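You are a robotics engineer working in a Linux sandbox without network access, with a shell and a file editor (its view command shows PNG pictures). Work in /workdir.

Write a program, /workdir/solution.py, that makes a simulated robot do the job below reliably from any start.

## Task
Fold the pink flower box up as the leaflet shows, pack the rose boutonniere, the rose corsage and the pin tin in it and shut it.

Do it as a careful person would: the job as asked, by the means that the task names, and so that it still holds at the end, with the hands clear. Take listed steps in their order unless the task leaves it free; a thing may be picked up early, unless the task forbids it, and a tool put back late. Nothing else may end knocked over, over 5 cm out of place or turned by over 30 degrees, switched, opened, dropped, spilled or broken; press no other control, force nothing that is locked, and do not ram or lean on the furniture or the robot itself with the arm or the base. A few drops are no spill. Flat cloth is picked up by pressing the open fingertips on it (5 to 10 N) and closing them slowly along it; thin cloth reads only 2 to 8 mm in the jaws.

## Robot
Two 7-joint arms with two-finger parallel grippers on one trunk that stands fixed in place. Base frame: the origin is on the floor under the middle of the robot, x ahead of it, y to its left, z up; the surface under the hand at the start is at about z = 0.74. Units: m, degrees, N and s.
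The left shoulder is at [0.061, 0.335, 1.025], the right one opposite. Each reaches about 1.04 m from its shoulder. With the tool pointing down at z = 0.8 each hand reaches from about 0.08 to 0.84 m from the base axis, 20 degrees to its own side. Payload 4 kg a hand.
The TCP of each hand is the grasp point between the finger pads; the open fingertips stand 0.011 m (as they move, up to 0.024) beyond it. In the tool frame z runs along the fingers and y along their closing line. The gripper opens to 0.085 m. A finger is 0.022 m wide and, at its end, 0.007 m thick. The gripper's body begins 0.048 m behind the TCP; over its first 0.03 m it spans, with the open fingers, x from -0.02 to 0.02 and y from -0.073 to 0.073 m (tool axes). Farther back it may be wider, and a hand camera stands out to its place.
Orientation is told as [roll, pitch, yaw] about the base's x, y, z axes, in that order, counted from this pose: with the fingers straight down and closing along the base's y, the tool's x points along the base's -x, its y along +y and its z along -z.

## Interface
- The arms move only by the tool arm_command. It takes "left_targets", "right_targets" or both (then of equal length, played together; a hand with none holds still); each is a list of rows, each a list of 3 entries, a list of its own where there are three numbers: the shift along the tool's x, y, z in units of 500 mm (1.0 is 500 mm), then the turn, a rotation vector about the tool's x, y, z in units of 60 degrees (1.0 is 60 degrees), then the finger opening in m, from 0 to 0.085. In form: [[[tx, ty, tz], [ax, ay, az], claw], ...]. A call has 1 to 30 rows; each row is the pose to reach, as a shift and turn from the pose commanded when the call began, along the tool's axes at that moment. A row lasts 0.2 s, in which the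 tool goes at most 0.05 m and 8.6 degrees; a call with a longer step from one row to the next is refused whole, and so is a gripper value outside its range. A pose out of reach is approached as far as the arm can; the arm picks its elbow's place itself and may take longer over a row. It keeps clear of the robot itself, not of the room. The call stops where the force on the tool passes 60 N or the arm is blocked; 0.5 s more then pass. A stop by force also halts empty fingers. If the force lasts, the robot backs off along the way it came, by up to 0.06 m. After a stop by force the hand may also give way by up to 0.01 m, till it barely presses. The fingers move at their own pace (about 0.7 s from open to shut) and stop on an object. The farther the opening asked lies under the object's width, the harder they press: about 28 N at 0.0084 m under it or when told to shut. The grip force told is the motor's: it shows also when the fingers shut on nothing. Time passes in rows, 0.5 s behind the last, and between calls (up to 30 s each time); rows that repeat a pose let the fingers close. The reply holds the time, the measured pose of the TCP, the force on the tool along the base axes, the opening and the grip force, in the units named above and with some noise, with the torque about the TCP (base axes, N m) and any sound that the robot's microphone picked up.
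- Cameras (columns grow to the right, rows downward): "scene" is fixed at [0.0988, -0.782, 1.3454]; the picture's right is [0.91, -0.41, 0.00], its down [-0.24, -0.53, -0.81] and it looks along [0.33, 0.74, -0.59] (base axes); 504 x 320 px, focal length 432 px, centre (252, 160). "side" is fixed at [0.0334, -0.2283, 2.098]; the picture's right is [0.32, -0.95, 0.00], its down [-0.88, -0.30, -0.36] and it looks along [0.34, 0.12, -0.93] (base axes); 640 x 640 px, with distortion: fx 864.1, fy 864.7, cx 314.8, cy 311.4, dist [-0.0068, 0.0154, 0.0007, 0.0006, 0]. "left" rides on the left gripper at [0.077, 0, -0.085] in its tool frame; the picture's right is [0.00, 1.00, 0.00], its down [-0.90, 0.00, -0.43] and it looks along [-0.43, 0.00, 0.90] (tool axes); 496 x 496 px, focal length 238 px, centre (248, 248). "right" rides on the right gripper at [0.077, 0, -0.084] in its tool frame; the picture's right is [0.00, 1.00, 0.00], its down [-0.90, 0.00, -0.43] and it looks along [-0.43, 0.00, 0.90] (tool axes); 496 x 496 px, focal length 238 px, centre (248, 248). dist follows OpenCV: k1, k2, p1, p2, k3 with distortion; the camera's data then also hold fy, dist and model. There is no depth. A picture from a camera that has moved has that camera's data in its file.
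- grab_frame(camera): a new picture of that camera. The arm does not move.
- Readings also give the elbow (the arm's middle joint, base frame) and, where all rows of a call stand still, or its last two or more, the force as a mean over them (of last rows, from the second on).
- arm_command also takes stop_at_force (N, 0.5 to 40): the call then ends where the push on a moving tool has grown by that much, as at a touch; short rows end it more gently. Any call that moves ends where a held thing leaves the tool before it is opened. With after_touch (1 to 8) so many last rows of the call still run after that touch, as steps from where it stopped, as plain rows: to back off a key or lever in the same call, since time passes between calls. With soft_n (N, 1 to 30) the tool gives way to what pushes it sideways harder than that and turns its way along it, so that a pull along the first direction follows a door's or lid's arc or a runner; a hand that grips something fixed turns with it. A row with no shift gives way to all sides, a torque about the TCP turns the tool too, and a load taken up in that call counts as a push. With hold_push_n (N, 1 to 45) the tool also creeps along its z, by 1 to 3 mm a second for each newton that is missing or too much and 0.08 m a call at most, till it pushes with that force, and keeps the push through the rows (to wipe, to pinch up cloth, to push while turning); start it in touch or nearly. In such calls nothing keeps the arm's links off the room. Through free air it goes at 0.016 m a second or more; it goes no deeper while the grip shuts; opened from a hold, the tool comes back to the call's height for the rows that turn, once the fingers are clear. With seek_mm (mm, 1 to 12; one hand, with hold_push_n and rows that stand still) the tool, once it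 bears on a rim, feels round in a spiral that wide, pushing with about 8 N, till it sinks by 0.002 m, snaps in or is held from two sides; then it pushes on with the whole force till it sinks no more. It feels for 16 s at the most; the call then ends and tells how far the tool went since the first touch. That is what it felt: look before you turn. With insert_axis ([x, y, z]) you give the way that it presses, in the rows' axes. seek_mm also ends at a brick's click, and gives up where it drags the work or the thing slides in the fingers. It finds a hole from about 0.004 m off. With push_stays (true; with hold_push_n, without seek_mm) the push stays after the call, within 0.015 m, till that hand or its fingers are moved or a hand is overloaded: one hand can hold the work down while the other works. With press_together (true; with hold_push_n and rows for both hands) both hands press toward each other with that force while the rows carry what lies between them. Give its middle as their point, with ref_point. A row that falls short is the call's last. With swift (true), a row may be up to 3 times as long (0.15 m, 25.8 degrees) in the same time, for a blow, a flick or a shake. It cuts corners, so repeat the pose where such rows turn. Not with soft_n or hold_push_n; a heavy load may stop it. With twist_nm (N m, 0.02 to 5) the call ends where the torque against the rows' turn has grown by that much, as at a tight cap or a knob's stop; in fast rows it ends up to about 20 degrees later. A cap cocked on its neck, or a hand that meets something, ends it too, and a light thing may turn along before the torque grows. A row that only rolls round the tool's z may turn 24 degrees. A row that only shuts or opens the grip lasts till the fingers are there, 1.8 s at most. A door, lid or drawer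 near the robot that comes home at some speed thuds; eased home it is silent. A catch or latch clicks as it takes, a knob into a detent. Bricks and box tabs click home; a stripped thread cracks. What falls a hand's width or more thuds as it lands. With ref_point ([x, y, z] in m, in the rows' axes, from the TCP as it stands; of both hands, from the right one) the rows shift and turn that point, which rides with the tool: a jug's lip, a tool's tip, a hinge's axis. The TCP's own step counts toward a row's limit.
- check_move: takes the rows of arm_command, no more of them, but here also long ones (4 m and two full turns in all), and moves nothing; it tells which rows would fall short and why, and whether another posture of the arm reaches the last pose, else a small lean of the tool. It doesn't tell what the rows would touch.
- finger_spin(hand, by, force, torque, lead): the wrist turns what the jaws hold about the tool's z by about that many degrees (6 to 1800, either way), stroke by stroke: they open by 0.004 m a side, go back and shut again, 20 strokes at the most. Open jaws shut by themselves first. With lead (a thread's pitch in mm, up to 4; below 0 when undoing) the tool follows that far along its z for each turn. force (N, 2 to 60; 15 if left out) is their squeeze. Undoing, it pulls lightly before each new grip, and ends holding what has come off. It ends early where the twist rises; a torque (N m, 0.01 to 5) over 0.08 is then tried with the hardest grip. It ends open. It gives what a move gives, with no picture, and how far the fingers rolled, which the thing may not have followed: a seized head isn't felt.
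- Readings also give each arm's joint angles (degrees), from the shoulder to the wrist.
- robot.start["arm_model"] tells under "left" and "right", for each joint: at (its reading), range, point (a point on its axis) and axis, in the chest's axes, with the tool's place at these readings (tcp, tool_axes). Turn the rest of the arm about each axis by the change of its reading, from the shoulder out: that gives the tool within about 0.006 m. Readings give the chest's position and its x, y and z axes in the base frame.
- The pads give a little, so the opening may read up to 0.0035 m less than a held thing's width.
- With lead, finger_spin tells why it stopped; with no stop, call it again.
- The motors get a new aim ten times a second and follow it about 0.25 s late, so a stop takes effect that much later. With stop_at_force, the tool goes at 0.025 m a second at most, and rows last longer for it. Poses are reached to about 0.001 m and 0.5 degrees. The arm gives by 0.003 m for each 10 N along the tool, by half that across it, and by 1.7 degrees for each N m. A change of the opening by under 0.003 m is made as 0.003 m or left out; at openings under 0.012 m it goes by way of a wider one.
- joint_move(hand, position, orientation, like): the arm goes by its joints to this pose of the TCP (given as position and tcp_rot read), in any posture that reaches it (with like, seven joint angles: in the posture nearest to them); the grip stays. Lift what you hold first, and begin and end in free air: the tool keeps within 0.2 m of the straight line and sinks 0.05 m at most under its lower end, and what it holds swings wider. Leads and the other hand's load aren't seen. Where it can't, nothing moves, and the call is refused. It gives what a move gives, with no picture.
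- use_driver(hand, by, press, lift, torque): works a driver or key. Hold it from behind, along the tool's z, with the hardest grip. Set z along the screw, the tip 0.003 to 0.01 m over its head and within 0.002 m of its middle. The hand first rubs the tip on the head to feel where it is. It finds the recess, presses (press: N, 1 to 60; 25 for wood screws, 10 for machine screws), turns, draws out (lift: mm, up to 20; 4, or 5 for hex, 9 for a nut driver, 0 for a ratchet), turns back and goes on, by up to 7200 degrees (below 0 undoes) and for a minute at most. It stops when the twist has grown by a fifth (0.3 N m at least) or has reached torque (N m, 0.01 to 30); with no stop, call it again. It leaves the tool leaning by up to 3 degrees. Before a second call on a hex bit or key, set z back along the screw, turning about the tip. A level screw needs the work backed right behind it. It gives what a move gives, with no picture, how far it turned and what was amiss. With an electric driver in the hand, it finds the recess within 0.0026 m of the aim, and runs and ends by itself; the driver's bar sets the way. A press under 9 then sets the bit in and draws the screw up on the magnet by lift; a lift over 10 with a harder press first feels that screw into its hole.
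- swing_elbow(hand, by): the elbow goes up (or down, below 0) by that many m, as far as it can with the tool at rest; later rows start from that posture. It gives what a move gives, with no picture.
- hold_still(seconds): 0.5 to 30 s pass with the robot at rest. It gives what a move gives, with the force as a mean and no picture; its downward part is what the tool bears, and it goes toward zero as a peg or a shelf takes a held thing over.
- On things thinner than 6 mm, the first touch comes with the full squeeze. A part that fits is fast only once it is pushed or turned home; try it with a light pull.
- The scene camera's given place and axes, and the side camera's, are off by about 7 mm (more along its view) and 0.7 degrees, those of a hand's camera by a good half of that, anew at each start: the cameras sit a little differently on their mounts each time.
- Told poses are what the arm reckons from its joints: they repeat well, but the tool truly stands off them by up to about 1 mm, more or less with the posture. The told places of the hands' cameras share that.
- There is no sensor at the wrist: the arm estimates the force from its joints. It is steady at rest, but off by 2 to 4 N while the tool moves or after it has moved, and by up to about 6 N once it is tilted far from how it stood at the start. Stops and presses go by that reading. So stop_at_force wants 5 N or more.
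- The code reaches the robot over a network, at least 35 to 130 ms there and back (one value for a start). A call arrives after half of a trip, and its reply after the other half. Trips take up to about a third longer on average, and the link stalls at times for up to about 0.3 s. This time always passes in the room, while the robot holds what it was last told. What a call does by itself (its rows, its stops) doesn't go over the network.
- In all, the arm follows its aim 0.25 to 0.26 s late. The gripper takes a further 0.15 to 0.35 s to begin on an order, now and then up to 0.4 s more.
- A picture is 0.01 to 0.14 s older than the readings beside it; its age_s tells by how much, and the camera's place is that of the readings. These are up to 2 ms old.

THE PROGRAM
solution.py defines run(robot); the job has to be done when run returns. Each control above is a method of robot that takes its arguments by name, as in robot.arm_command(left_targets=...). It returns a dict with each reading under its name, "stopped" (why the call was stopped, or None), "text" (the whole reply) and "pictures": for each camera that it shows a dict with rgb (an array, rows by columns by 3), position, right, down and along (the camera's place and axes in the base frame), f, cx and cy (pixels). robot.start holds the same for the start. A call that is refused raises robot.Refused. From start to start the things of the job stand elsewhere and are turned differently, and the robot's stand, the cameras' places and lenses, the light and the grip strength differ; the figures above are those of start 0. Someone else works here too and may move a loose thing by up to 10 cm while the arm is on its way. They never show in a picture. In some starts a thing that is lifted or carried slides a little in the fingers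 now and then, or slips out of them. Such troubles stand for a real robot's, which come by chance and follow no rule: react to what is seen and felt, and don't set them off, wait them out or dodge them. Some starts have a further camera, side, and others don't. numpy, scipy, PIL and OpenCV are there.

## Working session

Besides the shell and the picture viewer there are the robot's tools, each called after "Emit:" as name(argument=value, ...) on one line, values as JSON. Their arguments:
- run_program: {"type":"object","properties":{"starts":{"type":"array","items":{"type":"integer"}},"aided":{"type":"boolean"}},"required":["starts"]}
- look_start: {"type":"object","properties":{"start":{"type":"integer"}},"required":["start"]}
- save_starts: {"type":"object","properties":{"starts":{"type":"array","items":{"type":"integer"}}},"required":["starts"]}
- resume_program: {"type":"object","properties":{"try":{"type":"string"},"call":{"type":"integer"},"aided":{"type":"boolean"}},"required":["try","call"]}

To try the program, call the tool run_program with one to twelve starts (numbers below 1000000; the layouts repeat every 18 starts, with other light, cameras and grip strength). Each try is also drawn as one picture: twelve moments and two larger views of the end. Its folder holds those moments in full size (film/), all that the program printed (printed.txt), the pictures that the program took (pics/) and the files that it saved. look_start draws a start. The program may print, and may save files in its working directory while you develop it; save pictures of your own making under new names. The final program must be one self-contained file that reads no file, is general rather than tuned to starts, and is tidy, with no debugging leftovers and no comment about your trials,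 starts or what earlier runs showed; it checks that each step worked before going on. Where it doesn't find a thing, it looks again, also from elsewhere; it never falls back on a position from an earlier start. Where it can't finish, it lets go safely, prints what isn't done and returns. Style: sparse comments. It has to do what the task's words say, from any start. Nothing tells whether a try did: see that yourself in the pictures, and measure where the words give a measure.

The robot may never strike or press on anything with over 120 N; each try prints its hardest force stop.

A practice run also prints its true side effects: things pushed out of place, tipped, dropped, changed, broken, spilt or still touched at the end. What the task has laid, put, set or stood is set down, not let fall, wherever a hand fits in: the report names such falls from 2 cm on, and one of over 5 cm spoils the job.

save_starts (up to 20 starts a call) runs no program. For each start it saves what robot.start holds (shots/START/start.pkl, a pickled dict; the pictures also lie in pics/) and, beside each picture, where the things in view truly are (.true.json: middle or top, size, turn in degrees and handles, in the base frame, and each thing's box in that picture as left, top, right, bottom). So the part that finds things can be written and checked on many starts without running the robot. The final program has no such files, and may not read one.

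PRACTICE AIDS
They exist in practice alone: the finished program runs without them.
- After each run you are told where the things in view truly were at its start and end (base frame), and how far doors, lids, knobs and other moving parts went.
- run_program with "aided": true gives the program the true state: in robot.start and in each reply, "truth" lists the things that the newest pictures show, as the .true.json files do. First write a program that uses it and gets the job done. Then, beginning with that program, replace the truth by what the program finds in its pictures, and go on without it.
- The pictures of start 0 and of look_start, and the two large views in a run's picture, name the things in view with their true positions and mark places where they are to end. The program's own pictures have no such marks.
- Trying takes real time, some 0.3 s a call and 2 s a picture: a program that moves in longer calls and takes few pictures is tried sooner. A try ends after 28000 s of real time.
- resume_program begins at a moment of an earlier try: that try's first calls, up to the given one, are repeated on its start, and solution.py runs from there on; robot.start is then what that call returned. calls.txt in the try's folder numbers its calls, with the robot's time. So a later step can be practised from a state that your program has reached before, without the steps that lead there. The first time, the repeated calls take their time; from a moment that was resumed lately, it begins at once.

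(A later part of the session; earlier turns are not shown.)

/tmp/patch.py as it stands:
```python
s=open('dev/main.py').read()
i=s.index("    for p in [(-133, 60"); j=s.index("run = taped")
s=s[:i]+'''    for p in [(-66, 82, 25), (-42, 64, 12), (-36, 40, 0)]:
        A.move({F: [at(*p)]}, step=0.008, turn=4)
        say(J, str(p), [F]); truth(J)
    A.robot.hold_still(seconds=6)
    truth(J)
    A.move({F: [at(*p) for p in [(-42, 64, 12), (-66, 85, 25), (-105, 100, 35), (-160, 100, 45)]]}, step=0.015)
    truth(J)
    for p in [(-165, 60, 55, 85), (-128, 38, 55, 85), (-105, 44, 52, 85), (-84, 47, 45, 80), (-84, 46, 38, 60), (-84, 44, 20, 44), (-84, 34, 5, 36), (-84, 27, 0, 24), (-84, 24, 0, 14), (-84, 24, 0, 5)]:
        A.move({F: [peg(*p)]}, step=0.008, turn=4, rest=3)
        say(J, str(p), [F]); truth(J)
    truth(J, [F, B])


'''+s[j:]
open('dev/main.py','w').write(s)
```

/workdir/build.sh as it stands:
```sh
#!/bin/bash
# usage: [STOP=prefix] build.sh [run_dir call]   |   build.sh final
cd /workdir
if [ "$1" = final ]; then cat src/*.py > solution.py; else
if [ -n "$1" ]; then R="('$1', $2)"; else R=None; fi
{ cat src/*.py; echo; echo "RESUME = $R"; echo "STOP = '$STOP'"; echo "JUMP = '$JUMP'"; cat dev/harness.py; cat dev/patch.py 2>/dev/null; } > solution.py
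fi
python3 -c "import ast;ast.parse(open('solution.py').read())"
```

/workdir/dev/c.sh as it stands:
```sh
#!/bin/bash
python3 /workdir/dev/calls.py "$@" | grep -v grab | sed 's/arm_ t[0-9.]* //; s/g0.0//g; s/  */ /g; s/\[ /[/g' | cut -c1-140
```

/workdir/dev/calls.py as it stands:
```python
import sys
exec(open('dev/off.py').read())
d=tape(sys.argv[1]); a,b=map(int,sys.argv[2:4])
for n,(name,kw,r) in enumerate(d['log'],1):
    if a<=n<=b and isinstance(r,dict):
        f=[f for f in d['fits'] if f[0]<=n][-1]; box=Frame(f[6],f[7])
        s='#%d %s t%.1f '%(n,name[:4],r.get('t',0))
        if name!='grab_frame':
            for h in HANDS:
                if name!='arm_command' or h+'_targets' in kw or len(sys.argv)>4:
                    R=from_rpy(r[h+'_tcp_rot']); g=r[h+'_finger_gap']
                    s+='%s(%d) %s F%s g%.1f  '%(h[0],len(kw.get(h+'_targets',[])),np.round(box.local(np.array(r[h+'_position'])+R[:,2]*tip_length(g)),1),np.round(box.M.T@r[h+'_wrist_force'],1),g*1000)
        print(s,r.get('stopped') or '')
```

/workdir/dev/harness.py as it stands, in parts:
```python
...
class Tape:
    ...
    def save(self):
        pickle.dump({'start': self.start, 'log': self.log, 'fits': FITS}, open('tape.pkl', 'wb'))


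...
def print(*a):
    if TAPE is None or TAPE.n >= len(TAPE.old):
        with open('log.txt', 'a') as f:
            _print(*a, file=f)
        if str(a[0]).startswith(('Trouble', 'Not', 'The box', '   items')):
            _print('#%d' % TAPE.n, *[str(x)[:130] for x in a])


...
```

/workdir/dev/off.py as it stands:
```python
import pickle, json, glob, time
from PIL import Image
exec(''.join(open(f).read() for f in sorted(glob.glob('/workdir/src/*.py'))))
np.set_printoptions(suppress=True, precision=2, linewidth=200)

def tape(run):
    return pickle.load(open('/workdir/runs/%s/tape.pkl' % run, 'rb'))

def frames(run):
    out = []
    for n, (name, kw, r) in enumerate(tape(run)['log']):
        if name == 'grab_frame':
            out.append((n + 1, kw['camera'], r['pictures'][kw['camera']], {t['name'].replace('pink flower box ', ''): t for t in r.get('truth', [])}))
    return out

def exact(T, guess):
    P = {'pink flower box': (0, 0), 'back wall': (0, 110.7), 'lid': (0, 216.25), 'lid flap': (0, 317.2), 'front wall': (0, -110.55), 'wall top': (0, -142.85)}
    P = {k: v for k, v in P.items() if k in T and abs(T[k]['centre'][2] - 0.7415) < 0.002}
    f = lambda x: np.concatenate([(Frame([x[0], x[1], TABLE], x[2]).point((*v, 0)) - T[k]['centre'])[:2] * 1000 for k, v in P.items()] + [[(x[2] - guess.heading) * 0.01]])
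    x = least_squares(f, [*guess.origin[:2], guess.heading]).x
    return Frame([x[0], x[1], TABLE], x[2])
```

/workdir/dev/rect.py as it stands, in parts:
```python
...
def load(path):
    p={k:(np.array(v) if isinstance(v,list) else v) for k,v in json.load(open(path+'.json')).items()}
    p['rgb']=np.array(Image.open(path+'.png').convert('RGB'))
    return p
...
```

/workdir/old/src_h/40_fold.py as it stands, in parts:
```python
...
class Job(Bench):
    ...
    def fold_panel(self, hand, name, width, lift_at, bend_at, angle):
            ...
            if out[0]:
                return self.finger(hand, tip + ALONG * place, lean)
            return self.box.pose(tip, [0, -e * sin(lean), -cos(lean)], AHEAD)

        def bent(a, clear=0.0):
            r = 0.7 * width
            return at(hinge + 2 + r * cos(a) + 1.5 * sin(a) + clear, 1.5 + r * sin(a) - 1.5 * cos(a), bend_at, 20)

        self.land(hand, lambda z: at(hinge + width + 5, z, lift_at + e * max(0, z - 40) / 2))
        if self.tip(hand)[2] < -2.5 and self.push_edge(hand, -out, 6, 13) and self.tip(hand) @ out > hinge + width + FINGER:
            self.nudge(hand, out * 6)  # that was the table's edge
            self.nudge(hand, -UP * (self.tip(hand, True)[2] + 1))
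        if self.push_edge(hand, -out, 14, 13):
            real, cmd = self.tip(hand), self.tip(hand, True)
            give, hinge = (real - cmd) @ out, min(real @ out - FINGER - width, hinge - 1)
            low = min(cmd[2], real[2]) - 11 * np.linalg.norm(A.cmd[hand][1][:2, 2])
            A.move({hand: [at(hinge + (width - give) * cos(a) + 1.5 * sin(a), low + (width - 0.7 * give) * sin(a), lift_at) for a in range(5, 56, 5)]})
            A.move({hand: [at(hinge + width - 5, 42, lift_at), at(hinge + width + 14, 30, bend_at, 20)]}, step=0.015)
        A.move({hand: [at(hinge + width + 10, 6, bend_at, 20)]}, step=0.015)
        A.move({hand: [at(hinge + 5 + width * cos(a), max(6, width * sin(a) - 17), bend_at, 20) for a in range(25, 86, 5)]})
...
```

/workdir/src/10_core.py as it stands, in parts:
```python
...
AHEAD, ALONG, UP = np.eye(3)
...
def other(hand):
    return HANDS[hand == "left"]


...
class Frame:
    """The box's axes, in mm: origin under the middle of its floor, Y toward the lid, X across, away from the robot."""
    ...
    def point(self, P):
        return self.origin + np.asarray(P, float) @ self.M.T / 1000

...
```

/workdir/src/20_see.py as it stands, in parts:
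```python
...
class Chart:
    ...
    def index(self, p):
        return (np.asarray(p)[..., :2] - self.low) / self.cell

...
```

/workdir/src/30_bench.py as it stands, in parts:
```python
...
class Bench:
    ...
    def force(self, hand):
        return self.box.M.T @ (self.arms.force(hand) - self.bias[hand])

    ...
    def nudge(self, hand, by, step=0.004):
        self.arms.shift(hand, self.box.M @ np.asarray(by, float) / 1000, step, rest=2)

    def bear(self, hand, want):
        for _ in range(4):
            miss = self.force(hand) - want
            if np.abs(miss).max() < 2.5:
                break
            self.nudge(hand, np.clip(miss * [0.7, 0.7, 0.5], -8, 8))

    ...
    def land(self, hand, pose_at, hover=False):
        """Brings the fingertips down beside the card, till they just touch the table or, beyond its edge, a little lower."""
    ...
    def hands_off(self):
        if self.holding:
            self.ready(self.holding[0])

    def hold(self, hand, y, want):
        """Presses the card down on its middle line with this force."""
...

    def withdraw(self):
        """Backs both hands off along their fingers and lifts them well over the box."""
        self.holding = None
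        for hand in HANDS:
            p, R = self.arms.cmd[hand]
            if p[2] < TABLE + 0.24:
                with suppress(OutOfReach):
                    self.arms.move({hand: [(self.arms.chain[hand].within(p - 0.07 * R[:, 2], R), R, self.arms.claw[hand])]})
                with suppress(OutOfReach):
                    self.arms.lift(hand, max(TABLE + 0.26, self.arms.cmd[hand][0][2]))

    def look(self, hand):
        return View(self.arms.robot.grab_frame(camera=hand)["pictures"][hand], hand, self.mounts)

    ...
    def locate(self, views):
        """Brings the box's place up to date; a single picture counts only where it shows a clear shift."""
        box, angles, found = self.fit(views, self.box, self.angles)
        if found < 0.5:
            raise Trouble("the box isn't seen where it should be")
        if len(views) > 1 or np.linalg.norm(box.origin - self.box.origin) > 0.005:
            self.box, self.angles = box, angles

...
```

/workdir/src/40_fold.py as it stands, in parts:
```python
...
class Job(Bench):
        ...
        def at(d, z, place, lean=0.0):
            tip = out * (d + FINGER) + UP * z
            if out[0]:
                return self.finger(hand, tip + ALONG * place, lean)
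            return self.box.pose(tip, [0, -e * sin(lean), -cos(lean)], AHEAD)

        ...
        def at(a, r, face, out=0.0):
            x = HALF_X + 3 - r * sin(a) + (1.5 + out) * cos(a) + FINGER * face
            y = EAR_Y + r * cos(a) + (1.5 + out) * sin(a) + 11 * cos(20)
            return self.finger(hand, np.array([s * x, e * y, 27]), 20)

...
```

```bash
cd /workdir && cat runs/074_start204/log.txt | head -60; dev/c.sh 074_start204 53 62; dev/c.sh 074_start204 88 97; dev/c.sh 074_start204 124 133; dev/c.sh 074_start204 160 172
```

```text
  #52 fit1 1.00 [ 0.393 -0.027] 92.5 | T 
  #65 out 6011/6214 | T 
  #68 out 1769/2331 | T 
Trouble in folding a side up: the card hasn't stayed as it was folded
  #77 fit2 0.97 [ 0.389 -0.023] 92.4 | T 
  #82 fit2 1.00 [ 0.388 -0.024] 92.6 | T 
  #87 fit1 1.00 [ 0.389 -0.024] 92.4 | T 
  #100 out 5833/6078 | T 
  #103 out 1750/2311 | T 
Trouble in folding a side up: the card hasn't stayed as it was folded
  #112 fit2 0.97 [ 0.386 -0.021] 92.3 | T 
  #117 fit2 1.00 [ 0.386 -0.022] 92.4 | T 
  #123 fit1 1.00 [ 0.386 -0.022] 92.3 | T 
  #137 out 5882/6106 | T 
  #140 out 1809/2336 | T 
Trouble in folding a side up: the card hasn't stayed as it was folded
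  #149 fit2 0.97 [ 0.383 -0.019] 92.2 | T 
  #154 fit2 1.00 [ 0.383 -0.019] 92.4 | T 
  #159 fit1 1.00 [ 0.384 -0.019] 92.2 | T 
  #178 out 5747/6123 | T 
  #181 out 1646/2297 | T 
Trouble in folding a side up: the card hasn't stayed as it was folded
#53 r(12) [-157.1 0.4 39.4] F[0.1 -2.1 0.1] 
#54 r(4) [-157.4 0.1 4.8] F[0.8 -0.9 0.1] 
#55 r(3) [-157.6 0.6 2.4] F[0.5 -0.4 -0.3] 
#56 r(4) [-150.3 0.4 2.1] F[0. 0.4 1.4] 
#57 r(4) [-143.2 0.6 2.5] F[-0.7 1.3 1.7] 
#58 r(4) [-161.9 -44.5 4.7] F[1.4 2.3 -1.6] 
#59 r(13) [-103.8 -45.4 41.1] F[0.1 0.7 0.4] 
#60 r(12) [-56. -45.1 11.9] F[-1.9 0.6 0. ] 
#61 hold t119.0 l(0) [-0.3 4.8 6.6] F[5.8 0.3 31. ] r(0) [-56.4 -45.1 12.3] F[-1.9 0.8 0. ] 
#62 r(9) [-125.8 -45. 41.6] F[1.4 -0.5 0.1] 
#88 r(12) [-158.2 -0.2 39.8] F[0.5 -1.9 0.5] 
#89 r(4) [-158. -0.2 4.2] F[-0. -0.1 -0.9] 
#90 r(3) [-157.4 -0.5 1.4] F[-0.1 0.3 0. ] 
#91 r(4) [-151.2 -0.4 2.2] F[-1.2 -0.4 0.8] 
#92 r(4) [-144.2 -0.4 2.5] F[-2. -1.1 2.2] 
#93 r(4) [-162.5 -45. 4.8] F[-0.3 -0.4 -0.2] 
#94 r(13) [-104. -45.5 41.5] F[-1.3 0.2 -1.8] 
#95 r(12) [-57.2 -45.2 12.2] F[-0.8 0.2 -0.9] 
#96 hold t187.0 l(0) [-1.5 4.8 6.4] F[5.7 -0.6 30.2] r(0) [-57.4 -45.4 12.2] F[-1. 0.2 -0.7] 
#97 r(9) [-127.3 -45. 42. ] F[-0.1 -0.8 -0.6] 
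#124 r(12) [-157.7 -0.8 39.6] F[0.5 -0.5 0.3] 
#125 r(4) [-157.9 -0.3 4.6] F[-0.6 -0.3 0.6] 
#126 r(3) [-157.4 -0.8 1.1] F[-0.2 0.5 0.5] 
#127 r(4) [-150.8 -0.1 2.3] F[-1. 0.2 1.2] 
#128 r(4) [-144.5 0.1 2.6] F[-3.5 -0.6 4.6] 
#129 r(4) [-137.1 0. 2.5] F[-3.2 -1.7 5.3] 
#130 r(4) [-162.2 -45.1 5.1] F[-1. -2. -0.6] 
#131 r(13) [-103.6 -45.5 41.2] F[-0.5 -0.2 0.4] 
#132 r(12) [-56.8 -45.4 12.2] F[0.1 -0.7 0.2] 
#133 hold t257.0 l(0) [-1.2 4.9 6.4] F[6.5 -0.9 28.3] r(0) [-56.8 -45.5 12.4] F[0.2 -0.6 0.1] 
#160 r(12) [-158. -0.6 40. ] F[-0.1 -1.7 0.5] 
#161 r(4) [-158. -0.5 4.1] F[1.7 -1.2 -1.2] 
#162 r(4) [-158.1 -0.4 -0.2] F[1.8 0. -0.5] 
#163 r(3) [-158.3 -0.4 -1.3] F[1.4 -0.2 -0.5] 
#164 r(3) [-158.4 -0.4 -2.3] F[1.3 -0.4 -0.5] 
#165 r(3) [-157.5 -1. -3. ] F[1.2 -0.5 0.3] 
#166 r(3) [-157.8 -0.4 -4.4] F[0.9 -1. -0.3] 
#167 r(4) [-156.9 -0.4 -4.2] F[-9.1 -0.4 1.1] 
#168 r(3) [-156.9 -0.5 -4.2] F[-13.1 0.4 1.7] 
#169 r(11) [-124.3 -0.6 38.7] F[1.5 -1.8 -1.2] 
#170 r(6) [-166.4 -45.7 28.7] F[0.1 -1.1 -1.5] 
#171 r(2) [-161.5 -46. 4.2] F[0.7 -0.5 -0.8] 
#172 r(13) [-103.4 -45.4 42. ] F[-1.5 -0.6 -1.5] 
```

```bash
cd /workdir && grep -n "Trouble\|folding\|plan" runs/073_start204/log.txt | head -12; dev/c.sh 073_start204 53 70; echo; dev/c.sh 073_start204 96 116 | grep -v hold; cat dev/c.sh
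```

```text
5:  plan [ 0.4  -0.02] 90.0 27 edge 0.244
7:  plan [ 0.4  -0.02] 90.0 27 edge 0.244
9:#40 t=77 folding a side up
14:Trouble in folding a side up: the card hasn't stayed as it was folded
20:Trouble in folding a side up: the card hasn't stayed as it was folded
26:#163 t=296 folding a side up
29:#186 t=338 folding an ear in
32:#199 t=364 folding an ear in
35:#209 t=385 folding an ear in
40:#231 t=425 folding an ear in
57:#327 t=595 folding a lid wing
60:#356 t=646 folding a lid wing
#53 r(12) [-157. -0.3 39.9] F[1. -0.9 -0.1] 
#54 r(4) [-157.2 0.1 4.1] F[0.6 -1.3 0.4] 
#55 r(4) [-156.8 0.5 -0.3] F[0.6 -1. -0.3] 
#56 r(3) [-156.9 0.8 -0.4] F[1.2 -0.7 2.1] 
#57 r(3) [-157.8 0.5 -0.5] F[-0.4 -0.3 5. ] 
#58 r(4) [-159.4 0.2 -1.2] F[-13.4 3. 4.4] 
#59 r(11) [-122.1 -0.3 40.2] F[0.5 0.6 -1.8] 
#60 r(6) [-165.5 -45. 28.7] F[0.5 0.3 1.1] 
#61 r(2) [-161.1 -45.4 4.5] F[-0.6 1.4 -1.4] 
#62 r(13) [-103. -44.9 41.4] F[-1.1 0.6 -0.9] 
#63 r(12) [-54.9 -44.7 11.9] F[-0.9 0.5 -1. ] 
#64 hold t122.8 l(0) [-0.2 4.8 6.4] F[5.4 -0.8 31.3] r(0) [-54.8 -44.7 12.3] F[-0.9 0.7 -1. ] 
#65 r(9) [-125.4 -45.4 41.7] F[-0. -0.1 -1.2] 
#66 r(2) [-125.1 -45.2 90.1] F[-1.1 0.4 -1.4] 
#67 r(4) [-125.4 -44.7 200.7] F[-0.2 0.7 -1.7] 
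#69 r(1) [-125.4 -44.7 200.6] F[-0.2 0.6 -1.5] 
#70 r(6) [-0.2 -130.9 200.5] F[-1. 0.4 -0.2] 

#96 r(3) [-158.1 -0.2 -3.4] F[0.4 -1.3 1.5] 
#97 r(3) [-157.6 -0.9 -4.5] F[0.1 -1.4 1.7] 
#98 r(4) [-156.7 -0.7 -4.2] F[-5.5 -1.2 2.2] 
#99 r(3) [-156.6 -0.7 -4.2] F[-7.7 -1.5 2.8] 
#100 r(4) [-158. -0.1 -4.1] F[0.5 -1.5 1.4] 
#101 r(3) [-157.9 -0. -0.9] F[0.2 -1. 0.9] 
#102 r(4) [-154.9 -0.4 -0.5] F[-5.5 0. 0.9] 
#103 r(4) [-153.2 -0.3 -0.5] F[-14.4 1.3 2.5] 
#104 r(11) [-123.7 -0.4 43.2] F[-0.5 -1.5 -1.4] 
#105 r(6) [-165.2 -45.9 28.3] F[-0.7 0.7 -1.4] 
#106 r(2) [-161.8 -46.1 4.4] F[0.3 0.9 0.2] 
#107 r(13) [-103.6 -44.8 41.6] F[0.2 -0.8 -3.4] 
#108 r(12) [-55.5 -45.3 12.2] F[0.1 0.1 -0.1] 
#110 r(9) [-126.1 -45.8 41.5] F[-0.7 -0.1 -0.7] 
#111 r(2) [-126.7 -45.8 90.3] F[-1.1 -0.3 -1.9] 
#112 r(4) [-126. -45.2 200. ] F[0.5 0.2 -1.4] 
#114 r(1) [-125.7 -45.5 200.2] F[0.9 -0. -1.7] 
#115 r(6) [-0.1 -130.5 200.4] F[0. 1.2 -1.1] 
#!/bin/bash
python3 /workdir/dev/calls.py "$@" | grep -v grab | sed 's/arm_ t[0-9.]* //; s/g0.0//g; s/  */ /g; s/\[ /[/g' | cut -c1-140
```

```bash
cd /workdir && head -30 runs/073_start204/log.txt; cat dev/calls.py; python3 - <<'E'
import pickle,numpy as np
for run,calls in (('073_start204',[57,58,98,99,103]+list(range(128,150))),('074_start204',[126,127,128,166,167,168])):
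    d=pickle.load(open('runs/%s/tape.pkl'%run,'rb'))
    for c in calls:
        n,kw,r=d['log'][c-1]
        if n=='arm_command' and 'right_targets' in kw: print(run,c,np.round(r['right_position'],4),r['right_tcp_rot'],r['right_wrist_force'])
E
```

```text
#0 t=0 finding the blank
  #12 fit2 0.57 [ 0.376 -0.134] 108.6 | T 
  #22 fit8 0.99 [ 0.378 -0.124] 108.7 | T  [-1.7  2.2  5.5 -0.1  0.4 -0. ] [-3.1 -1.  -7.9  0.  -0.5 -0.3]
#22 t=47 laying the blank within reach
  plan [ 0.4  -0.02] 90.0 27 edge 0.244
  #27 fit2 0.95 [ 0.378 -0.125] 108.8 | T 
  plan [ 0.4  -0.02] 90.0 27 edge 0.244
  #40 fit2 1.00 [ 0.393 -0.026] 92.5 | T 
#40 t=77 folding a side up
  #46 fit2 0.98 [ 0.393 -0.027] 92.4 | T 
  #52 fit1 1.00 [ 0.393 -0.027] 92.5 | T 
  #68 out 5969/6175 | T 
  #71 out 1754/2308 | T 
Trouble in folding a side up: the card hasn't stayed as it was folded
  #80 fit2 0.97 [ 0.389 -0.023] 92.2 | T 
  #85 fit2 1.00 [ 0.388 -0.023] 92.5 | T 
  #90 fit1 0.99 [ 0.389 -0.023] 92.3 | T 
  #113 out 5966/6197 | T 
  #116 out 1766/2318 | T 
Trouble in folding a side up: the card hasn't stayed as it was folded
  #125 fit2 0.97 [ 0.385 -0.02 ] 92.1 | T 
  #130 fit2 1.00 [ 0.385 -0.02 ] 92.3 | T 
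  #136 fit1 1.00 [ 0.386 -0.02 ] 92.1 | T 
  #160 out 0/6084 | T 
  #163 out 0/2334 | T 
#163 t=296 folding a side up
  #183 out 0/6241 | T 
  #186 out 0/2332 | T 
#186 t=338 folding an ear in
  #196 out 11/1129 | T 
import sys
exec(open('dev/off.py').read())
d=tape(sys.argv[1]); a,b=map(int,sys.argv[2:4])
for n,(name,kw,r) in enumerate(d['log'],1):
    if a<=n<=b and isinstance(r,dict):
        f=[f for f in d['fits'] if f[0]<=n][-1]; box=Frame(f[6],f[7])
        s='#%d %s t%.1f '%(n,name[:4],r.get('t',0))
        if name!='grab_frame':
            for h in HANDS:
                if name!='arm_command' or h+'_targets' in kw or len(sys.argv)>4:
                    R=from_rpy(r[h+'_tcp_rot']); g=r[h+'_finger_gap']
                    s+='%s(%d) %s F%s g%.1f  '%(h[0],len(kw.get(h+'_targets',[])),np.round(box.local(np.array(r[h+'_position'])+R[:,2]*tip_length(g)),1),np.round(box.M.T@r[h+'_wrist_force'],1),g*1000)
        print(s,r.get('stopped') or '')
073_start204 57 [ 0.2355 -0.0328  0.7636] [0.0, 0.1, 92.4] [-0.4, -0.3, 5.0]
073_start204 58 [ 0.2344 -0.0331  0.7629] [1.0, 0.3, 92.6] [-13.5, 2.4, 4.4]
073_start204 98 [ 0.2326 -0.0303  0.7599] [0.1, 0.0, 92.7] [-5.4, -1.4, 2.2]
073_start204 99 [ 0.2327 -0.0303  0.7599] [0.2, 0.0, 92.7] [-7.6, -1.8, 2.8]
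073_start204 103 [ 0.2364 -0.0297  0.7636] [0.8, 0.1, 92.6] [-14.4, 0.7, 2.5]
073_start204 137 [ 0.2276 -0.0269  0.8035] [0.2, 0.2, 92.2] [1.2, -1.3, 1.4]
073_start204 138 [ 0.2276 -0.0268  0.7681] [0.1, 0.1, 92.2] [0.2, -1.4, 0.8]
073_start204 139 [ 0.2275 -0.0265  0.7638] [0.0, 0.0, 92.2] [0.3, -1.4, 0.9]
073_start204 140 [ 0.2282 -0.0273  0.7629] [0.0, 0.0, 92.2] [0.1, -1.4, 0.9]
073_start204 141 [ 0.2281 -0.0268  0.7614] [0.0, 0.0, 92.2] [-0.2, -0.8, 1.2]
073_start204 142 [ 0.2279 -0.0268  0.7606] [0.0, 0.0, 92.2] [0.0, -0.9, 1.1]
073_start204 143 [ 0.2278 -0.0269  0.7597] [0.0, 0.0, 92.2] [0.0, -0.7, 1.4]
073_start204 144 [ 0.2292 -0.0262  0.7601] [0.2, 0.0, 92.3] [-4.0, -0.7, 1.5]
073_start204 145 [ 0.2292 -0.0262  0.7601] [0.4, 0.1, 92.3] [-6.3, -1.2, 1.6]
073_start204 146 [ 0.2266 -0.0267  0.7603] [0.0, 0.0, 92.2] [1.1, -0.5, 0.6]
073_start204 147 [ 0.2263 -0.0265  0.7634] [0.0, 0.0, 92.2] [1.6, -0.8, 0.3]
073_start204 148 [ 0.2335 -0.0264  0.7634] [0.0, 0.0, 92.2] [1.6, -0.7, 0.0]
073_start204 149 [ 0.2345 -0.0263  0.7635] [0.7, 0.1, 92.4] [-7.6, 0.5, 1.4]
074_start204 126 [ 0.2292 -0.0288  0.7652] [-0.1, 0.1, 92.3] [-0.2, 0.5, 0.5]
074_start204 127 [ 0.2358 -0.0279  0.7664] [-0.1, 0.1, 92.3] [-1.0, 0.2, 1.2]
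074_start204 128 [ 0.2421 -0.0274  0.7667] [0.0, 0.1, 92.3] [-3.5, -0.7, 4.6]
074_start204 166 [ 0.2259 -0.026   0.7597] [0.1, 0.1, 92.5] [0.9, -1.0, -0.3]
074_start204 167 [ 0.227  -0.0259  0.7599] [0.6, 0.2, 92.8] [-9.1, -0.8, 1.1]
074_start204 168 [ 0.2271 -0.026   0.7599] [0.8, 0.2, 92.9] [-13.1, -0.1, 1.7]
```

```bash
cd /workdir && ls runs/074_start204 runs/074_start204/film | head -40; ls shots | head -30; python3 - <<'E'
import json,glob
f=sorted(glob.glob('shots/6/pics/*.true.json'))
print(f)
for t in json.load(open(f[0])) if isinstance(json.load(open(f[0])),list) else json.load(open(f[0])).get('things',[]):
    print(str(t)[:200])
E
```

```text
runs/074_start204:
calls.txt
film
film.png
log.txt
pics
printed.txt
solution.py
tape.pkl

runs/074_start204/film:
00_0s.png
01_28s.png
02_47s.png
03_72s.png
04_89s.png
05_111s.png
06_135s.png
07_162s.png
08_197s.png
09_257s.png
10_306s.png
11_341s.png
0
1
10
11
12
13
14
15
16
17
2
3
4
5
6
7
8
9
['shots/6/pics/000_left.true.json', 'shots/6/pics/000_right.true.json', 'shots/6/pics/000_scene.true.json', 'shots/6/pics/000_side.true.json']
{'name': 'pink flower box', 'centre': [0.377, -0.125, 0.741], 'size': [0.173, 0.163, 0.003], 'yaw': 19.0, 'tilt': 0, 'foot_top_z': [0.74, 0.743], 'box': [55, 104, 222, 263]}
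{'name': 'rose boutonniere', 'centre': [0.381, -0.398, 0.753], 'size': [0.077, 0.053, 0.031], 'yaw': -16.0, 'tilt': 3, 'foot_top_z': [0.736, 0.771]}
{'name': 'pink flower box inside', 'top': [0.377, -0.123, 0.743], 'size': [0.146, 0.126], 'yaw': 19.0}
{'name': 'rose corsage', 'centre': [0.657, 0.313, 0.755], 'size': [0.09, 0.046, 0.029], 'yaw': 104.0, 'tilt': 0, 'foot_top_z': [0.74, 0.769], 'box': [391, 333, 426, 356]}
{'name': 'pin tin', 'centre': [0.47, -0.344, 0.75], 'size': [0.05, 0.05, 0.02], 'yaw': 8.0, 'tilt': 0, 'foot_top_z': [0.74, 0.76], 'box': [0, 239, 31, 273]}
{'name': 'pink flower box back wall', 'centre': [0.342, -0.02, 0.741], 'moves': 'turns', 'axis': [0.95, 0.32, 0.0], 'pivot': [0.351, -0.047, 0.741], 'now': -0.0, 'shut_open': [90.0, 0.0], 'box': [170,
{'name': 'pink flower box right back ear', 'centre': [0.452, 0.014, 0.741], 'handles': [[0.441, 0.034, 0.741]], 'moves': 'turns', 'axis': [0.95, 0.32, 0.0], 'pivot': [0.462, -0.013, 0.741], 'now': 0.0
{'name': 'pink flower box inner wall', 'centre': [0.433, -0.29, 0.741], 'handles': [[0.44, -0.31, 0.741]], 'moves': 'turns', 'axis': [-0.95, -0.32, 0.0], 'pivot': [0.424, -0.263, 0.741], 'now': -0.0, 
{'name': 'pink flower box lid', 'centre': [0.308, 0.08, 0.741], 'moves': 'turns', 'axis': [0.95, 0.32, 0.0], 'pivot': [0.333, 0.008, 0.741], 'now': -0.0, 'shut_open': [90.0, 0.0], 'box': [217, 39, 365
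{'name': 'pink flower box right lid wing', 'centre': [0.406, 0.117, 0.741], 'handles': [[0.42, 0.137, 0.741]], 'moves': 'turns', 'axis': [0.32, -0.95, 0.0], 'pivot': [0.386, 0.107, 0.741], 'now': 0.0,
{'name': 'pink flower box wall top', 'centre': [0.423, -0.26, 0.741], 'moves': 'turns', 'axis': [-0.95, -0.32, 0.0], 'pivot': [0.422, -0.257, 0.741], 'now': -0.0, 'shut_open': [90.0, 0.0], 'box': [15,
{'name': 'pink flower box front wall', 'centre': [0.412, -0.23, 0.741], 'moves': 'turns', 'axis': [-0.95, -0.32, 0.0], 'pivot': [0.403, -0.202, 0.741], 'now': -0.0, 'shut_open': [90.0, 0.0], 'box': [1
{'name': 'pink flower box right front ear', 'centre': [0.521, -0.19, 0.741], 'handles': [[0.524, -0.213, 0.741]], 'moves': 'turns', 'axis': [-0.95, -0.32, 0.0], 'pivot': [0.512, -0.162, 0.741], 'now':
{'name': 'pink flower box right side', 'centre': [0.487, -0.088, 0.741], 'moves': 'turns', 'axis': [0.32, -0.95, 0.0], 'pivot': [0.459, -0.097, 0.741], 'now': -0.0, 'shut_open': [90.0, 0.0], 'box': [1
{'name': 'pink flower box left back ear', 'centre': [0.233, -0.059, 0.741], 'handles': [[0.237, -0.034, 0.741]], 'moves': 'turns', 'axis': [0.95, 0.32, 0.0], 'pivot': [0.242, -0.087, 0.741], 'now': 0.
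{'name': 'pink flower box left lid wing', 'centre': [0.208, 0.05, 0.741], 'handles': [[0.185, 0.058, 0.741]], 'moves': 'turns', 'axis': [-0.32, 0.95, 0.0], 'pivot': [0.23, 0.054, 0.741], 'now': 0.0, '
```

```bash
cd /workdir && cat runs/074_start204/printed.txt | cut -c1-200 | head; ls runs/074_start204/pics; python3 - <<'E'
from PIL import Image
import glob
fs=sorted(glob.glob('/workdir/runs/074_start204/film/*.png'))
ims=[Image.open(f) for f in (fs[5],fs[11])]
print(ims[0].size)
W=sum(i.width for i in ims);im=Image.new('RGB',(W,ims[0].height))
x=0
for i in ims: im.paste(i,(x,0));x+=i.width
im.save('/tmp/b.png')
E
```

```text
#68 Trouble in folding a side up: the card hasn't stayed as it was folded
#103 Trouble in folding a side up: the card hasn't stayed as it was folded
#140 Trouble in folding a side up: the card hasn't stayed as it was folded
#181 Trouble in folding a side up: the card hasn't stayed as it was folded
066_right.json
066_right.png
083_right.json
083_right.png
087_right.json
087_right.png
097_left.json
097_left.png
098_right.json
098_right.png
103_left.json
103_left.png
104_right.json
104_right.png
110_right.json
110_right.png
125_right.json
125_right.png
128_right.json
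128_right.png
138_left.json
138_left.png
139_right.json
139_right.png
143_left.json
143_left.png
144_right.json
144_right.png
151_right.json
151_right.png
167_right.json
167_right.png
170_right.json
170_right.png
179_left.json
179_left.png
180_right.json
180_right.png
185_left.json
185_left.png
186_right.json
186_right.png
191_right.json
191_right.png
212_right.json
212_right.png
216_right.json
216_right.png
(640, 400)
```

View /tmp/b.png

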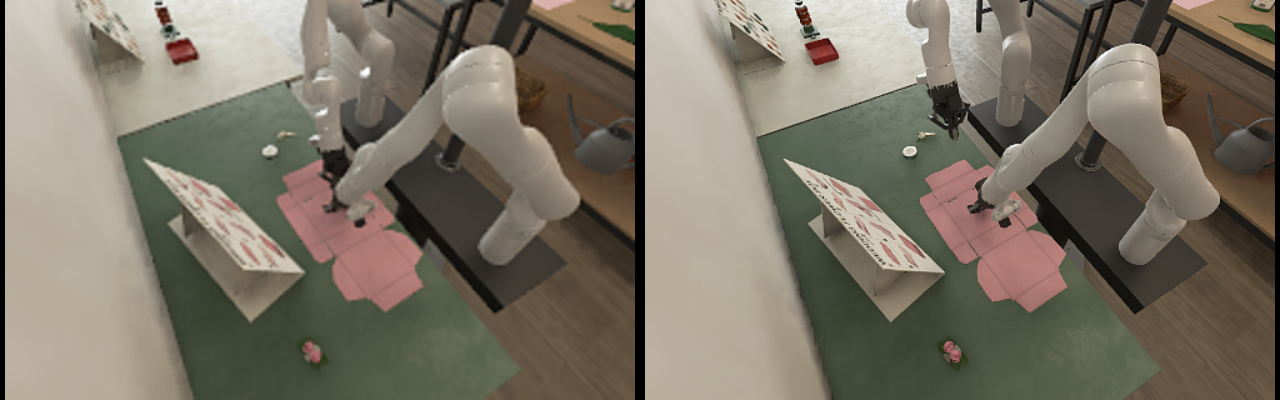

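```bash
cd /workdir && cp old/src_h/* src/ && python3 - <<'E'
p='src/30_bench.py'
s=open(p).read()
s=s.replace('''    def withdraw(self):
''','''    def clear_brink(self, rim):
        """Draws the held card out over the table's edge if it ends just short of it, where fingertips would catch."""
        inset = 1000 * (self.box.point(rim)[0] - self.ground.edge)
        if -2 < inset < 10:
            hand = self.holding[0]
            want = self.force(hand)
            self.bear(hand, (0, 0, 10))
            self.nudge(hand, (-inset - 10, 0, 0))
            self.bear(hand, want)
            self.locate([self.look(other(hand))])

    def withdraw(self):
''')
open(p,'w').write(s)
p='src/40_fold.py'
s=open(p).read()
s=s.replace('''        self.land(hand, lambda z: at(hinge + width + 5, z, lift_at + e * max(0, z - 40) / 2))
''','''        self.clear_brink(out * (hinge + width) + ALONG * lift_at)
        self.land(hand, lambda z: at(hinge + width + 5, z, lift_at + e * max(0, z - 40) / 2))
''')
s=s.replace("  # that was the table's edge\n","  # too low: that was the table's edge or the thick of the finger\n")
open(p,'w').write(s)
E
STOP="folding a side" ./build.sh 073_start204 52
```

```text
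(no output)
```

Emit:
resume_program(try="073_start204", call=52, aided=true)

```text
start 204: the program ran to its end; ended at 148 s after 32 calls; force stops 0; side effects: wedding box is still touched; picture: runs/075_start204/film.png
truly, at the start (base frame, m): pink flower box middle [0.377, -0.125, 0.741], turned 19.0 degrees; rose boutonniere middle [0.381, -0.398, 0.753], turned -16.0 degrees; pink flower box inside top [0.377, -0.123, 0.743], turned 19.0 degrees; rose corsage middle [0.657, 0.313, 0.755], turned 104.0 degrees; pin tin middle [0.47, -0.344, 0.75], turned 8.0 degrees; pink flower box back wall middle [0.342, -0.02, 0.741], turned to -0.0 degrees (shut 90.0, open 0.0); pink flower box inner wall middle [0.433, -0.29, 0.741], turned to -0.0 degrees (shut 90.0, open 0.0); pink flower box right back ear middle [0.452, 0.014, 0.741], turned to 0.0 degrees (shut 90.0, open 0.0); pink flower box wall top middle [0.423, -0.26, 0.741], turned to -0.0 degrees (shut 90.0, open 0.0); pink flower box lid middle [0.308, 0.08, 0.741], turned to -0.0 degrees (shut 90.0, open 0.0); pink flower box right lid wing middle [0.406, 0.117, 0.741], turned to 0.0 degrees (shut 90.0, open 0.0); pink flower box front wall middle [0.412, -0.23, 0.741], turned to -0.0 degrees (shut 90.0, open 0.0); pink flower box right front ear middle [0.521, -0.19, 0.741], turned to -0.0 degrees (shut 90.0, open 0.0); pink flower box right side middle [0.487, -0.088, 0.741], turned to -0.0 degrees (shut 90.0, open 0.0); pink flower box left back ear middle [0.233, -0.059, 0.741], turned to 0.0 degrees (shut 90.0, open 0.0); pink flower box left lid wing middle [0.208, 0.05, 0.741], turned to 0.0 degrees (shut 90.0, open 0.0)
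truly, at the end (base frame, m): pink flower box middle [0.387, -0.028, 0.741], turned 3.0 degrees; rose boutonniere middle [0.381, -0.398, 0.753], turned -16.0 degrees; pink flower box inside top [0.387, -0.026, 0.743], turned 3.0 degrees; rose corsage middle [0.657, 0.313, 0.755], turned 104.0 degrees; pin tin middle [0.47, -0.344, 0.75], turned 8.0 degrees; pink flower box left side middle [0.302, -0.032, 0.771], turned to 93.7 degrees (shut 90.0, open 0.0); pink flower box back wall middle [0.382, 0.083, 0.742], turned to 0.1 degrees (shut 90.0, open 0.0); pink flower box right side middle [0.502, -0.023, 0.742], turned to 0.1 degrees (shut 90.0, open 0.0); pink flower box front wall middle [0.392, -0.139, 0.742], turned to 0.0 degrees (shut 90.0, open 0.0); pink flower box left back ear middle [0.278, 0.068, 0.772], turned to -40.8 degrees (shut 90.0, open 0.0); pink flower box left front ear middle [0.287, -0.133, 0.772], turned to -40.8 degrees (shut 90.0, open 0.0); pink flower box right back ear middle [0.497, 0.085, 0.742], turned to 0.1 degrees (shut 90.0, open 0.0); pink flower box wall top middle [0.393, -0.171, 0.742], turned to 0.0 degrees (shut 90.0, open 0.0); pink flower box right front ear middle [0.507, -0.13, 0.742], turned to 0.8 degrees (shut 90.0, open 0.0); pink flower box inner wall middle [0.395, -0.203, 0.742], turned to -0.0 degrees (shut 90.0, open 0.0); pink flower box lid middle [0.377, 0.188, 0.742], turned to -0.1 degrees (shut 90.0, open 0.0)
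truly, parts that move: pink flower box back wall turns from 90 (shut) to 0 (open) degrees: -0 at the start, -0 to 0.1 on the way, 0.1 at the end; pink flower box inner wall turns from 90 (shut) to 0 (open) degrees: -0 at the start, -0 to -0 on the way, -0 at the end; pink flower box right back ear turns from 90 (shut) to 0 (open) degrees: 0 at the start, 0 to 0.1 on the way, 0.1 at the end; pink flower box wall top turns from 90 (shut) to 0 (open) degrees: -0 at the start, -0 to 0.1 on the way, 0 at the end; pink flower box lid turns from 90 (shut) to 0 (open) degrees: -0 at the start, -0.1 to -0 on the way, -0.1 at the end; pink flower box right lid wing turns from 90 (shut) to 0 (open) degrees: 0 at the start, 0 to 0 on the way, 0 at the end; pink flower box front wall turns from 90 (shut) to 0 (open) degrees: -0 at the start, -0 to 0.1 on the way, 0 at the end; pink flower box right front ear turns from 90 (shut) to 0 (open) degrees: -0 at the start, -0 to 0.9 on the way, 0.8 at the end
```

```bash
cd /workdir && cat runs/075_start204/log.txt; dev/c.sh 075_start204 52 76
```

```text
  #52 fit1 1.00 [ 0.393 -0.027] 92.5 | T 
  #58 fit1 1.00 [ 0.387 -0.027] 92.3 | T  | off [-1.8  0.4] -0.3 t0
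  #81 out 0/6063 | T lbe=-41 lfe=-41 ls=94 | off [ 0.2 -0.7] 0.7 t0
  #84 out 0/2305 | T lbe=-41 lfe=-41 ls=94 | off [ 0.2 -0.7] 0.7 t0
#53 l(5) [0.1 4.8 6.6] F[4.2 -4.7 15.5] 
#54 l(4) [0.1 4.8 6.7] F[2.6 -2.1 10.8] 
#55 l(6) [-12. 5.5 6.7] F[8. 0.3 10.3] 
#56 l(5) [-12.1 5.4 6.4] F[3.2 3.6 26.6] 
#57 l(3) [-12.1 5.4 6.4] F[4.8 2.2 29.7] 
#59 r(12) [-157.5 -0. 39.9] F[2.3 1.4 -1.3] 
#60 r(4) [-157. 0.3 4.3] F[1.3 -0.6 0.3] 
#61 r(4) [-157.3 0.2 -0.3] F[1.6 0.1 0.4] 
#62 r(3) [-157. 0. -1.4] F[1.1 0.6 0.7] 
#63 r(3) [-157.1 0.3 -1.9] F[1.3 0.8 0.6] 
#64 r(3) [-157.3 0. -3.2] F[1. 0.8 0.4] 
#65 r(3) [-157.5 0.1 -3.8] F[1.2 0.7 0.2] 
#66 r(3) [-157. 0.4 -3.5] F[-6.4 1.5 3.3] 
#67 r(4) [-158.9 0.3 -4. ] F[0.1 0.7 -1. ] 
#68 r(3) [-159.2 0.4 -1. ] F[0.5 0.1 -1. ] 
#69 r(4) [-152.5 0.4 -0.6] F[-0.5 -0.5 -0.5] 
#70 r(4) [-151.2 0.2 -0.3] F[-9.2 1.6 0.4] 
#71 r(3) [-151.1 0.1 -0.3] F[-13.4 2.4 0.8] 
#72 r(11) [-128.7 -1. 44. ] F[-9.2 -2.5 6. ] 
#73 r(6) [-164.8 -44.9 28.4] F[0.4 -0.8 -0.5] 
#74 r(2) [-160.9 -45.4 4.2] F[-0.4 0.8 -0.5] 
#75 r(13) [-104.5 -45.3 41.7] F[-4.6 0.5 0.9] 
#76 r(12) [-61.3 -45.2 22.8] F[-13.4 -1.4 28.4] 
```

```bash
cd /workdir && python3 - <<'E'
p='src/30_bench.py'
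s=open(p).read()
a=s.index("            hand = self.holding[0]\n            want")
b=s.index("    def withdraw(self)")
s=s[:a]+'''            hand, y = self.holding
            want, by = self.force(hand), inset + 6
            self.bear(hand, (0, 0, 10))
            self.nudge(hand, (-2 * by - 4, 0, 0))  # the fingertips slip by half their way
            self.box = Frame(self.box.point((-by, 0, 0)), self.box.heading)
            self.hands_off()
            self.hold(hand, y, want)

'''+s[b:]
open(p,'w').write(s)
E
STOP="folding a side" ./build.sh 073_start204 52
```

```text
(no output)
```

Emit:
resume_program(try="073_start204", call=52, aided=true)

```text
start 204: the program ran to its end; ended at 168 s after 45 calls; force stops 0; side effects: wedding box is still touched; picture: runs/076_start204/film.png
truly, at the start (base frame, m): pink flower box middle [0.377, -0.125, 0.741], turned 19.0 degrees; rose boutonniere middle [0.381, -0.398, 0.753], turned -16.0 degrees; pink flower box inside top [0.377, -0.123, 0.743], turned 19.0 degrees; rose corsage middle [0.657, 0.313, 0.755], turned 104.0 degrees; pin tin middle [0.47, -0.344, 0.75], turned 8.0 degrees; pink flower box back wall middle [0.342, -0.02, 0.741], turned to -0.0 degrees (shut 90.0, open 0.0); pink flower box inner wall middle [0.433, -0.29, 0.741], turned to -0.0 degrees (shut 90.0, open 0.0); pink flower box right back ear middle [0.452, 0.014, 0.741], turned to 0.0 degrees (shut 90.0, open 0.0); pink flower box wall top middle [0.423, -0.26, 0.741], turned to -0.0 degrees (shut 90.0, open 0.0); pink flower box lid middle [0.308, 0.08, 0.741], turned to -0.0 degrees (shut 90.0, open 0.0); pink flower box right lid wing middle [0.406, 0.117, 0.741], turned to 0.0 degrees (shut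 90.0, open 0.0); pink flower box front wall middle [0.412, -0.23, 0.741], turned to -0.0 degrees (shut 90.0, open 0.0); pink flower box right front ear middle [0.521, -0.19, 0.741], turned to -0.0 degrees (shut 90.0, open 0.0); pink flower box right side middle [0.487, -0.088, 0.741], turned to -0.0 degrees (shut 90.0, open 0.0); pink flower box left back ear middle [0.233, -0.059, 0.741], turned to 0.0 degrees (shut 90.0, open 0.0); pink flower box left lid wing middle [0.208, 0.05, 0.741], turned to 0.0 degrees (shut 90.0, open 0.0)
truly, at the end (base frame, m): pink flower box middle [0.378, -0.027, 0.741], turned 2.0 degrees; rose boutonniere middle [0.381, -0.398, 0.753], turned -16.0 degrees; pink flower box inside top [0.377, -0.026, 0.743], turned 2.0 degrees; rose corsage middle [0.657, 0.313, 0.755], turned 104.0 degrees; pin tin middle [0.47, -0.344, 0.75], turned 8.0 degrees; pink flower box left side middle [0.293, -0.03, 0.771], turned to 93.9 degrees (shut 90.0, open 0.0); pink flower box back wall middle [0.373, 0.083, 0.741], turned to 0.1 degrees (shut 90.0, open 0.0); pink flower box right side middle [0.493, -0.023, 0.742], turned to 0.1 degrees (shut 90.0, open 0.0); pink flower box front wall middle [0.382, -0.138, 0.742], turned to 0.0 degrees (shut 90.0, open 0.0); pink flower box left back ear middle [0.27, 0.069, 0.772], turned to -41.4 degrees (shut 90.0, open 0.0); pink flower box right back ear middle [0.489, 0.084, 0.742], turned to 0.1 degrees (shut 90.0, open 0.0); pink flower box left front ear middle [0.277, -0.131, 0.772], turned to -41.4 degrees (shut 90.0, open 0.0); pink flower box wall top middle [0.383, -0.17, 0.742], turned to 0.0 degrees (shut 90.0, open 0.0); pink flower box right front ear middle [0.497, -0.131, 0.742], turned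 to 0.8 degrees (shut 90.0, open 0.0); pink flower box inner wall middle [0.384, -0.202, 0.742], turned to -0.0 degrees (shut 90.0, open 0.0); pink flower box lid middle [0.369, 0.189, 0.742], turned to -0.1 degrees (shut 90.0, open 0.0)
truly, parts that move: pink flower box back wall turns from 90 (shut) to 0 (open) degrees: -0 at the start, -0 to 0.1 on the way, 0.1 at the end; pink flower box inner wall turns from 90 (shut) to 0 (open) degrees: -0 at the start, -0 to -0 on the way, -0 at the end; pink flower box right back ear turns from 90 (shut) to 0 (open) degrees: 0 at the start, 0 to 0.1 on the way, 0.1 at the end; pink flower box wall top turns from 90 (shut) to 0 (open) degrees: -0 at the start, -0 to 0.1 on the way, 0 at the end; pink flower box lid turns from 90 (shut) to 0 (open) degrees: -0 at the start, -0.1 to -0 on the way, -0.1 at the end; pink flower box right lid wing turns from 90 (shut) to 0 (open) degrees: 0 at the start, 0 to 0.1 on the way, 0.1 at the end; pink flower box front wall turns from 90 (shut) to 0 (open) degrees: -0 at the start, -0 to -0 on the way, 0 at the end; pink flower box right front ear turns from 90 (shut) to 0 (open) degrees: -0 at the start, -0 to 0.9 on the way, 0.8 at the end
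```

```bash
cd /workdir && cat runs/076_start204/log.txt; dev/c.sh 076_start204 52 92
```

```text
  #52 fit1 1.00 [ 0.393 -0.027] 92.5 | T 
  #64 fit2 1.00 [ 0.378 -0.027] 92.2 | T  | off [0.1 0.2] -0.2 t0
  #70 fit1 1.00 [ 0.379 -0.027] 92.0 | T  | off [-0.8  0.2] -0.0 t0
  #94 out 0/5932 | T lbe=-41 lfe=-41 ls=94 | off [0.1 0.2] -0.2 t0
  #97 out 0/2317 | T lbe=-41 lfe=-41 ls=94 | off [0.1 0.2] -0.2 t0
#53 l(5) [-0.1 5.1 6.5] F[4.4 -3.4 15.6] 
#54 l(4) [-0.1 5. 6.7] F[2.6 -1.4 10.8] 
#55 l(9) [-23. 6.6 6.8] F[5.5 -1.2 9.4] 
#56 l(3) [-27.8 7.1 90.2] F[0.6 -1.2 -0.5] 
#57 l(4) [-27.6 8.1 200.2] F[0.1 -2. -1. ] 
#58 l(10) [-10.8 300.3 230. ] F[0.8 -2. 0.4] 
#59 r(1) [0.2 -129.7 200.5] F[1. -0.9 -1.3] 
#60 r(2) [-10.4 -129.7 199.8] F[-0.2 -0.2 -1.7] 
#61 l(10) [-10.9 4.9 199.4] F[2. -0.3 1.8] 
#62 l(5) [-11. 5.5 89.8] F[0.4 -2.3 1.8] 
#65 l(5) [-0.2 5. 11.2] F[1.5 -2.7 1.9] 
#66 l(5) [-0. 4.6 6.5] F[-1.5 -0. 8.8] 
#67 l(5) [-0.1 4.6 6.4] F[2.6 3.1 23.5] 
#68 l(4) [0.1 4.6 6.4] F[4.6 -0.3 29.6] 
#69 l(3) [0.1 4.6 6.5] F[5.7 -1.5 30.2] 
#71 r(12) [-158.6 -0.6 39.9] F[0.6 -1. 0.6] 
#72 r(4) [-158.6 -0.9 4.7] F[-0.3 -1.2 0.6] 
#73 r(4) [-157.5 -0.7 0.1] F[-1.1 -0.6 1.3] 
#74 r(3) [-157.8 -0.7 -0.6] F[-1.2 -0.9 1.4] 
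#75 r(3) [-158.1 -0.7 -1.9] F[-0.7 -1. 1.7] 
#76 r(3) [-158.3 -0.6 -2.8] F[-0.5 -1.2 1.8] 
#77 r(3) [-158.3 -0.5 -3.5] F[-0. -1.4 1.8] 
#78 r(3) [-157.3 -0.7 -4.3] F[-4.4 -0.6 2.8] 
#79 r(3) [-157.3 -0.7 -4.3] F[-6.2 -0.3 2.3] 
#80 r(4) [-158.5 -0.9 -4.1] F[0.5 -1.1 0.7] 
#81 r(3) [-159.2 -0.9 -0.9] F[0.4 -0.6 0. ] 
#82 r(4) [-152.2 -0.6 -0.4] F[-0.8 0.1 -0.3] 
#83 r(4) [-150.9 -0.7 -0.5] F[-10.8 1.7 1.1] 
#84 r(3) [-150.5 -0.7 -0.5] F[-14.5 2.5 1.6] 
#85 r(11) [-128.8 -1.1 44.6] F[-9.5 -1. 5.5] 
#86 r(6) [-164.6 -45.6 28.4] F[0.4 -0.4 -0.7] 
#87 r(2) [-160.1 -45.9 4. ] F[0.9 -1. -0.1] 
#88 r(13) [-104.1 -45.7 41.4] F[-3. 1.3 -1.6] 
#89 r(12) [-61.6 -45.8 22.9] F[-12.8 -2.1 30. ] 
#90 hold t160.3 l(0) [-1. 4.5 6.5] F[6.5 -1.6 29.6] r(0) [-58.2 -45.9 17.2] F[-7.1 -1.2 14.7] 
#91 r(9) [-124.4 -46. 41.7] F[0.9 0.3 -2.1] 
#92 r(2) [-124.8 -45.9 90.8] F[-1.1 0.2 -2.3] 
```

```bash
cd /workdir && mkdir -p old/src_i && cp src/* old/src_i/ && ./build.sh
```

```text
(no output)
```

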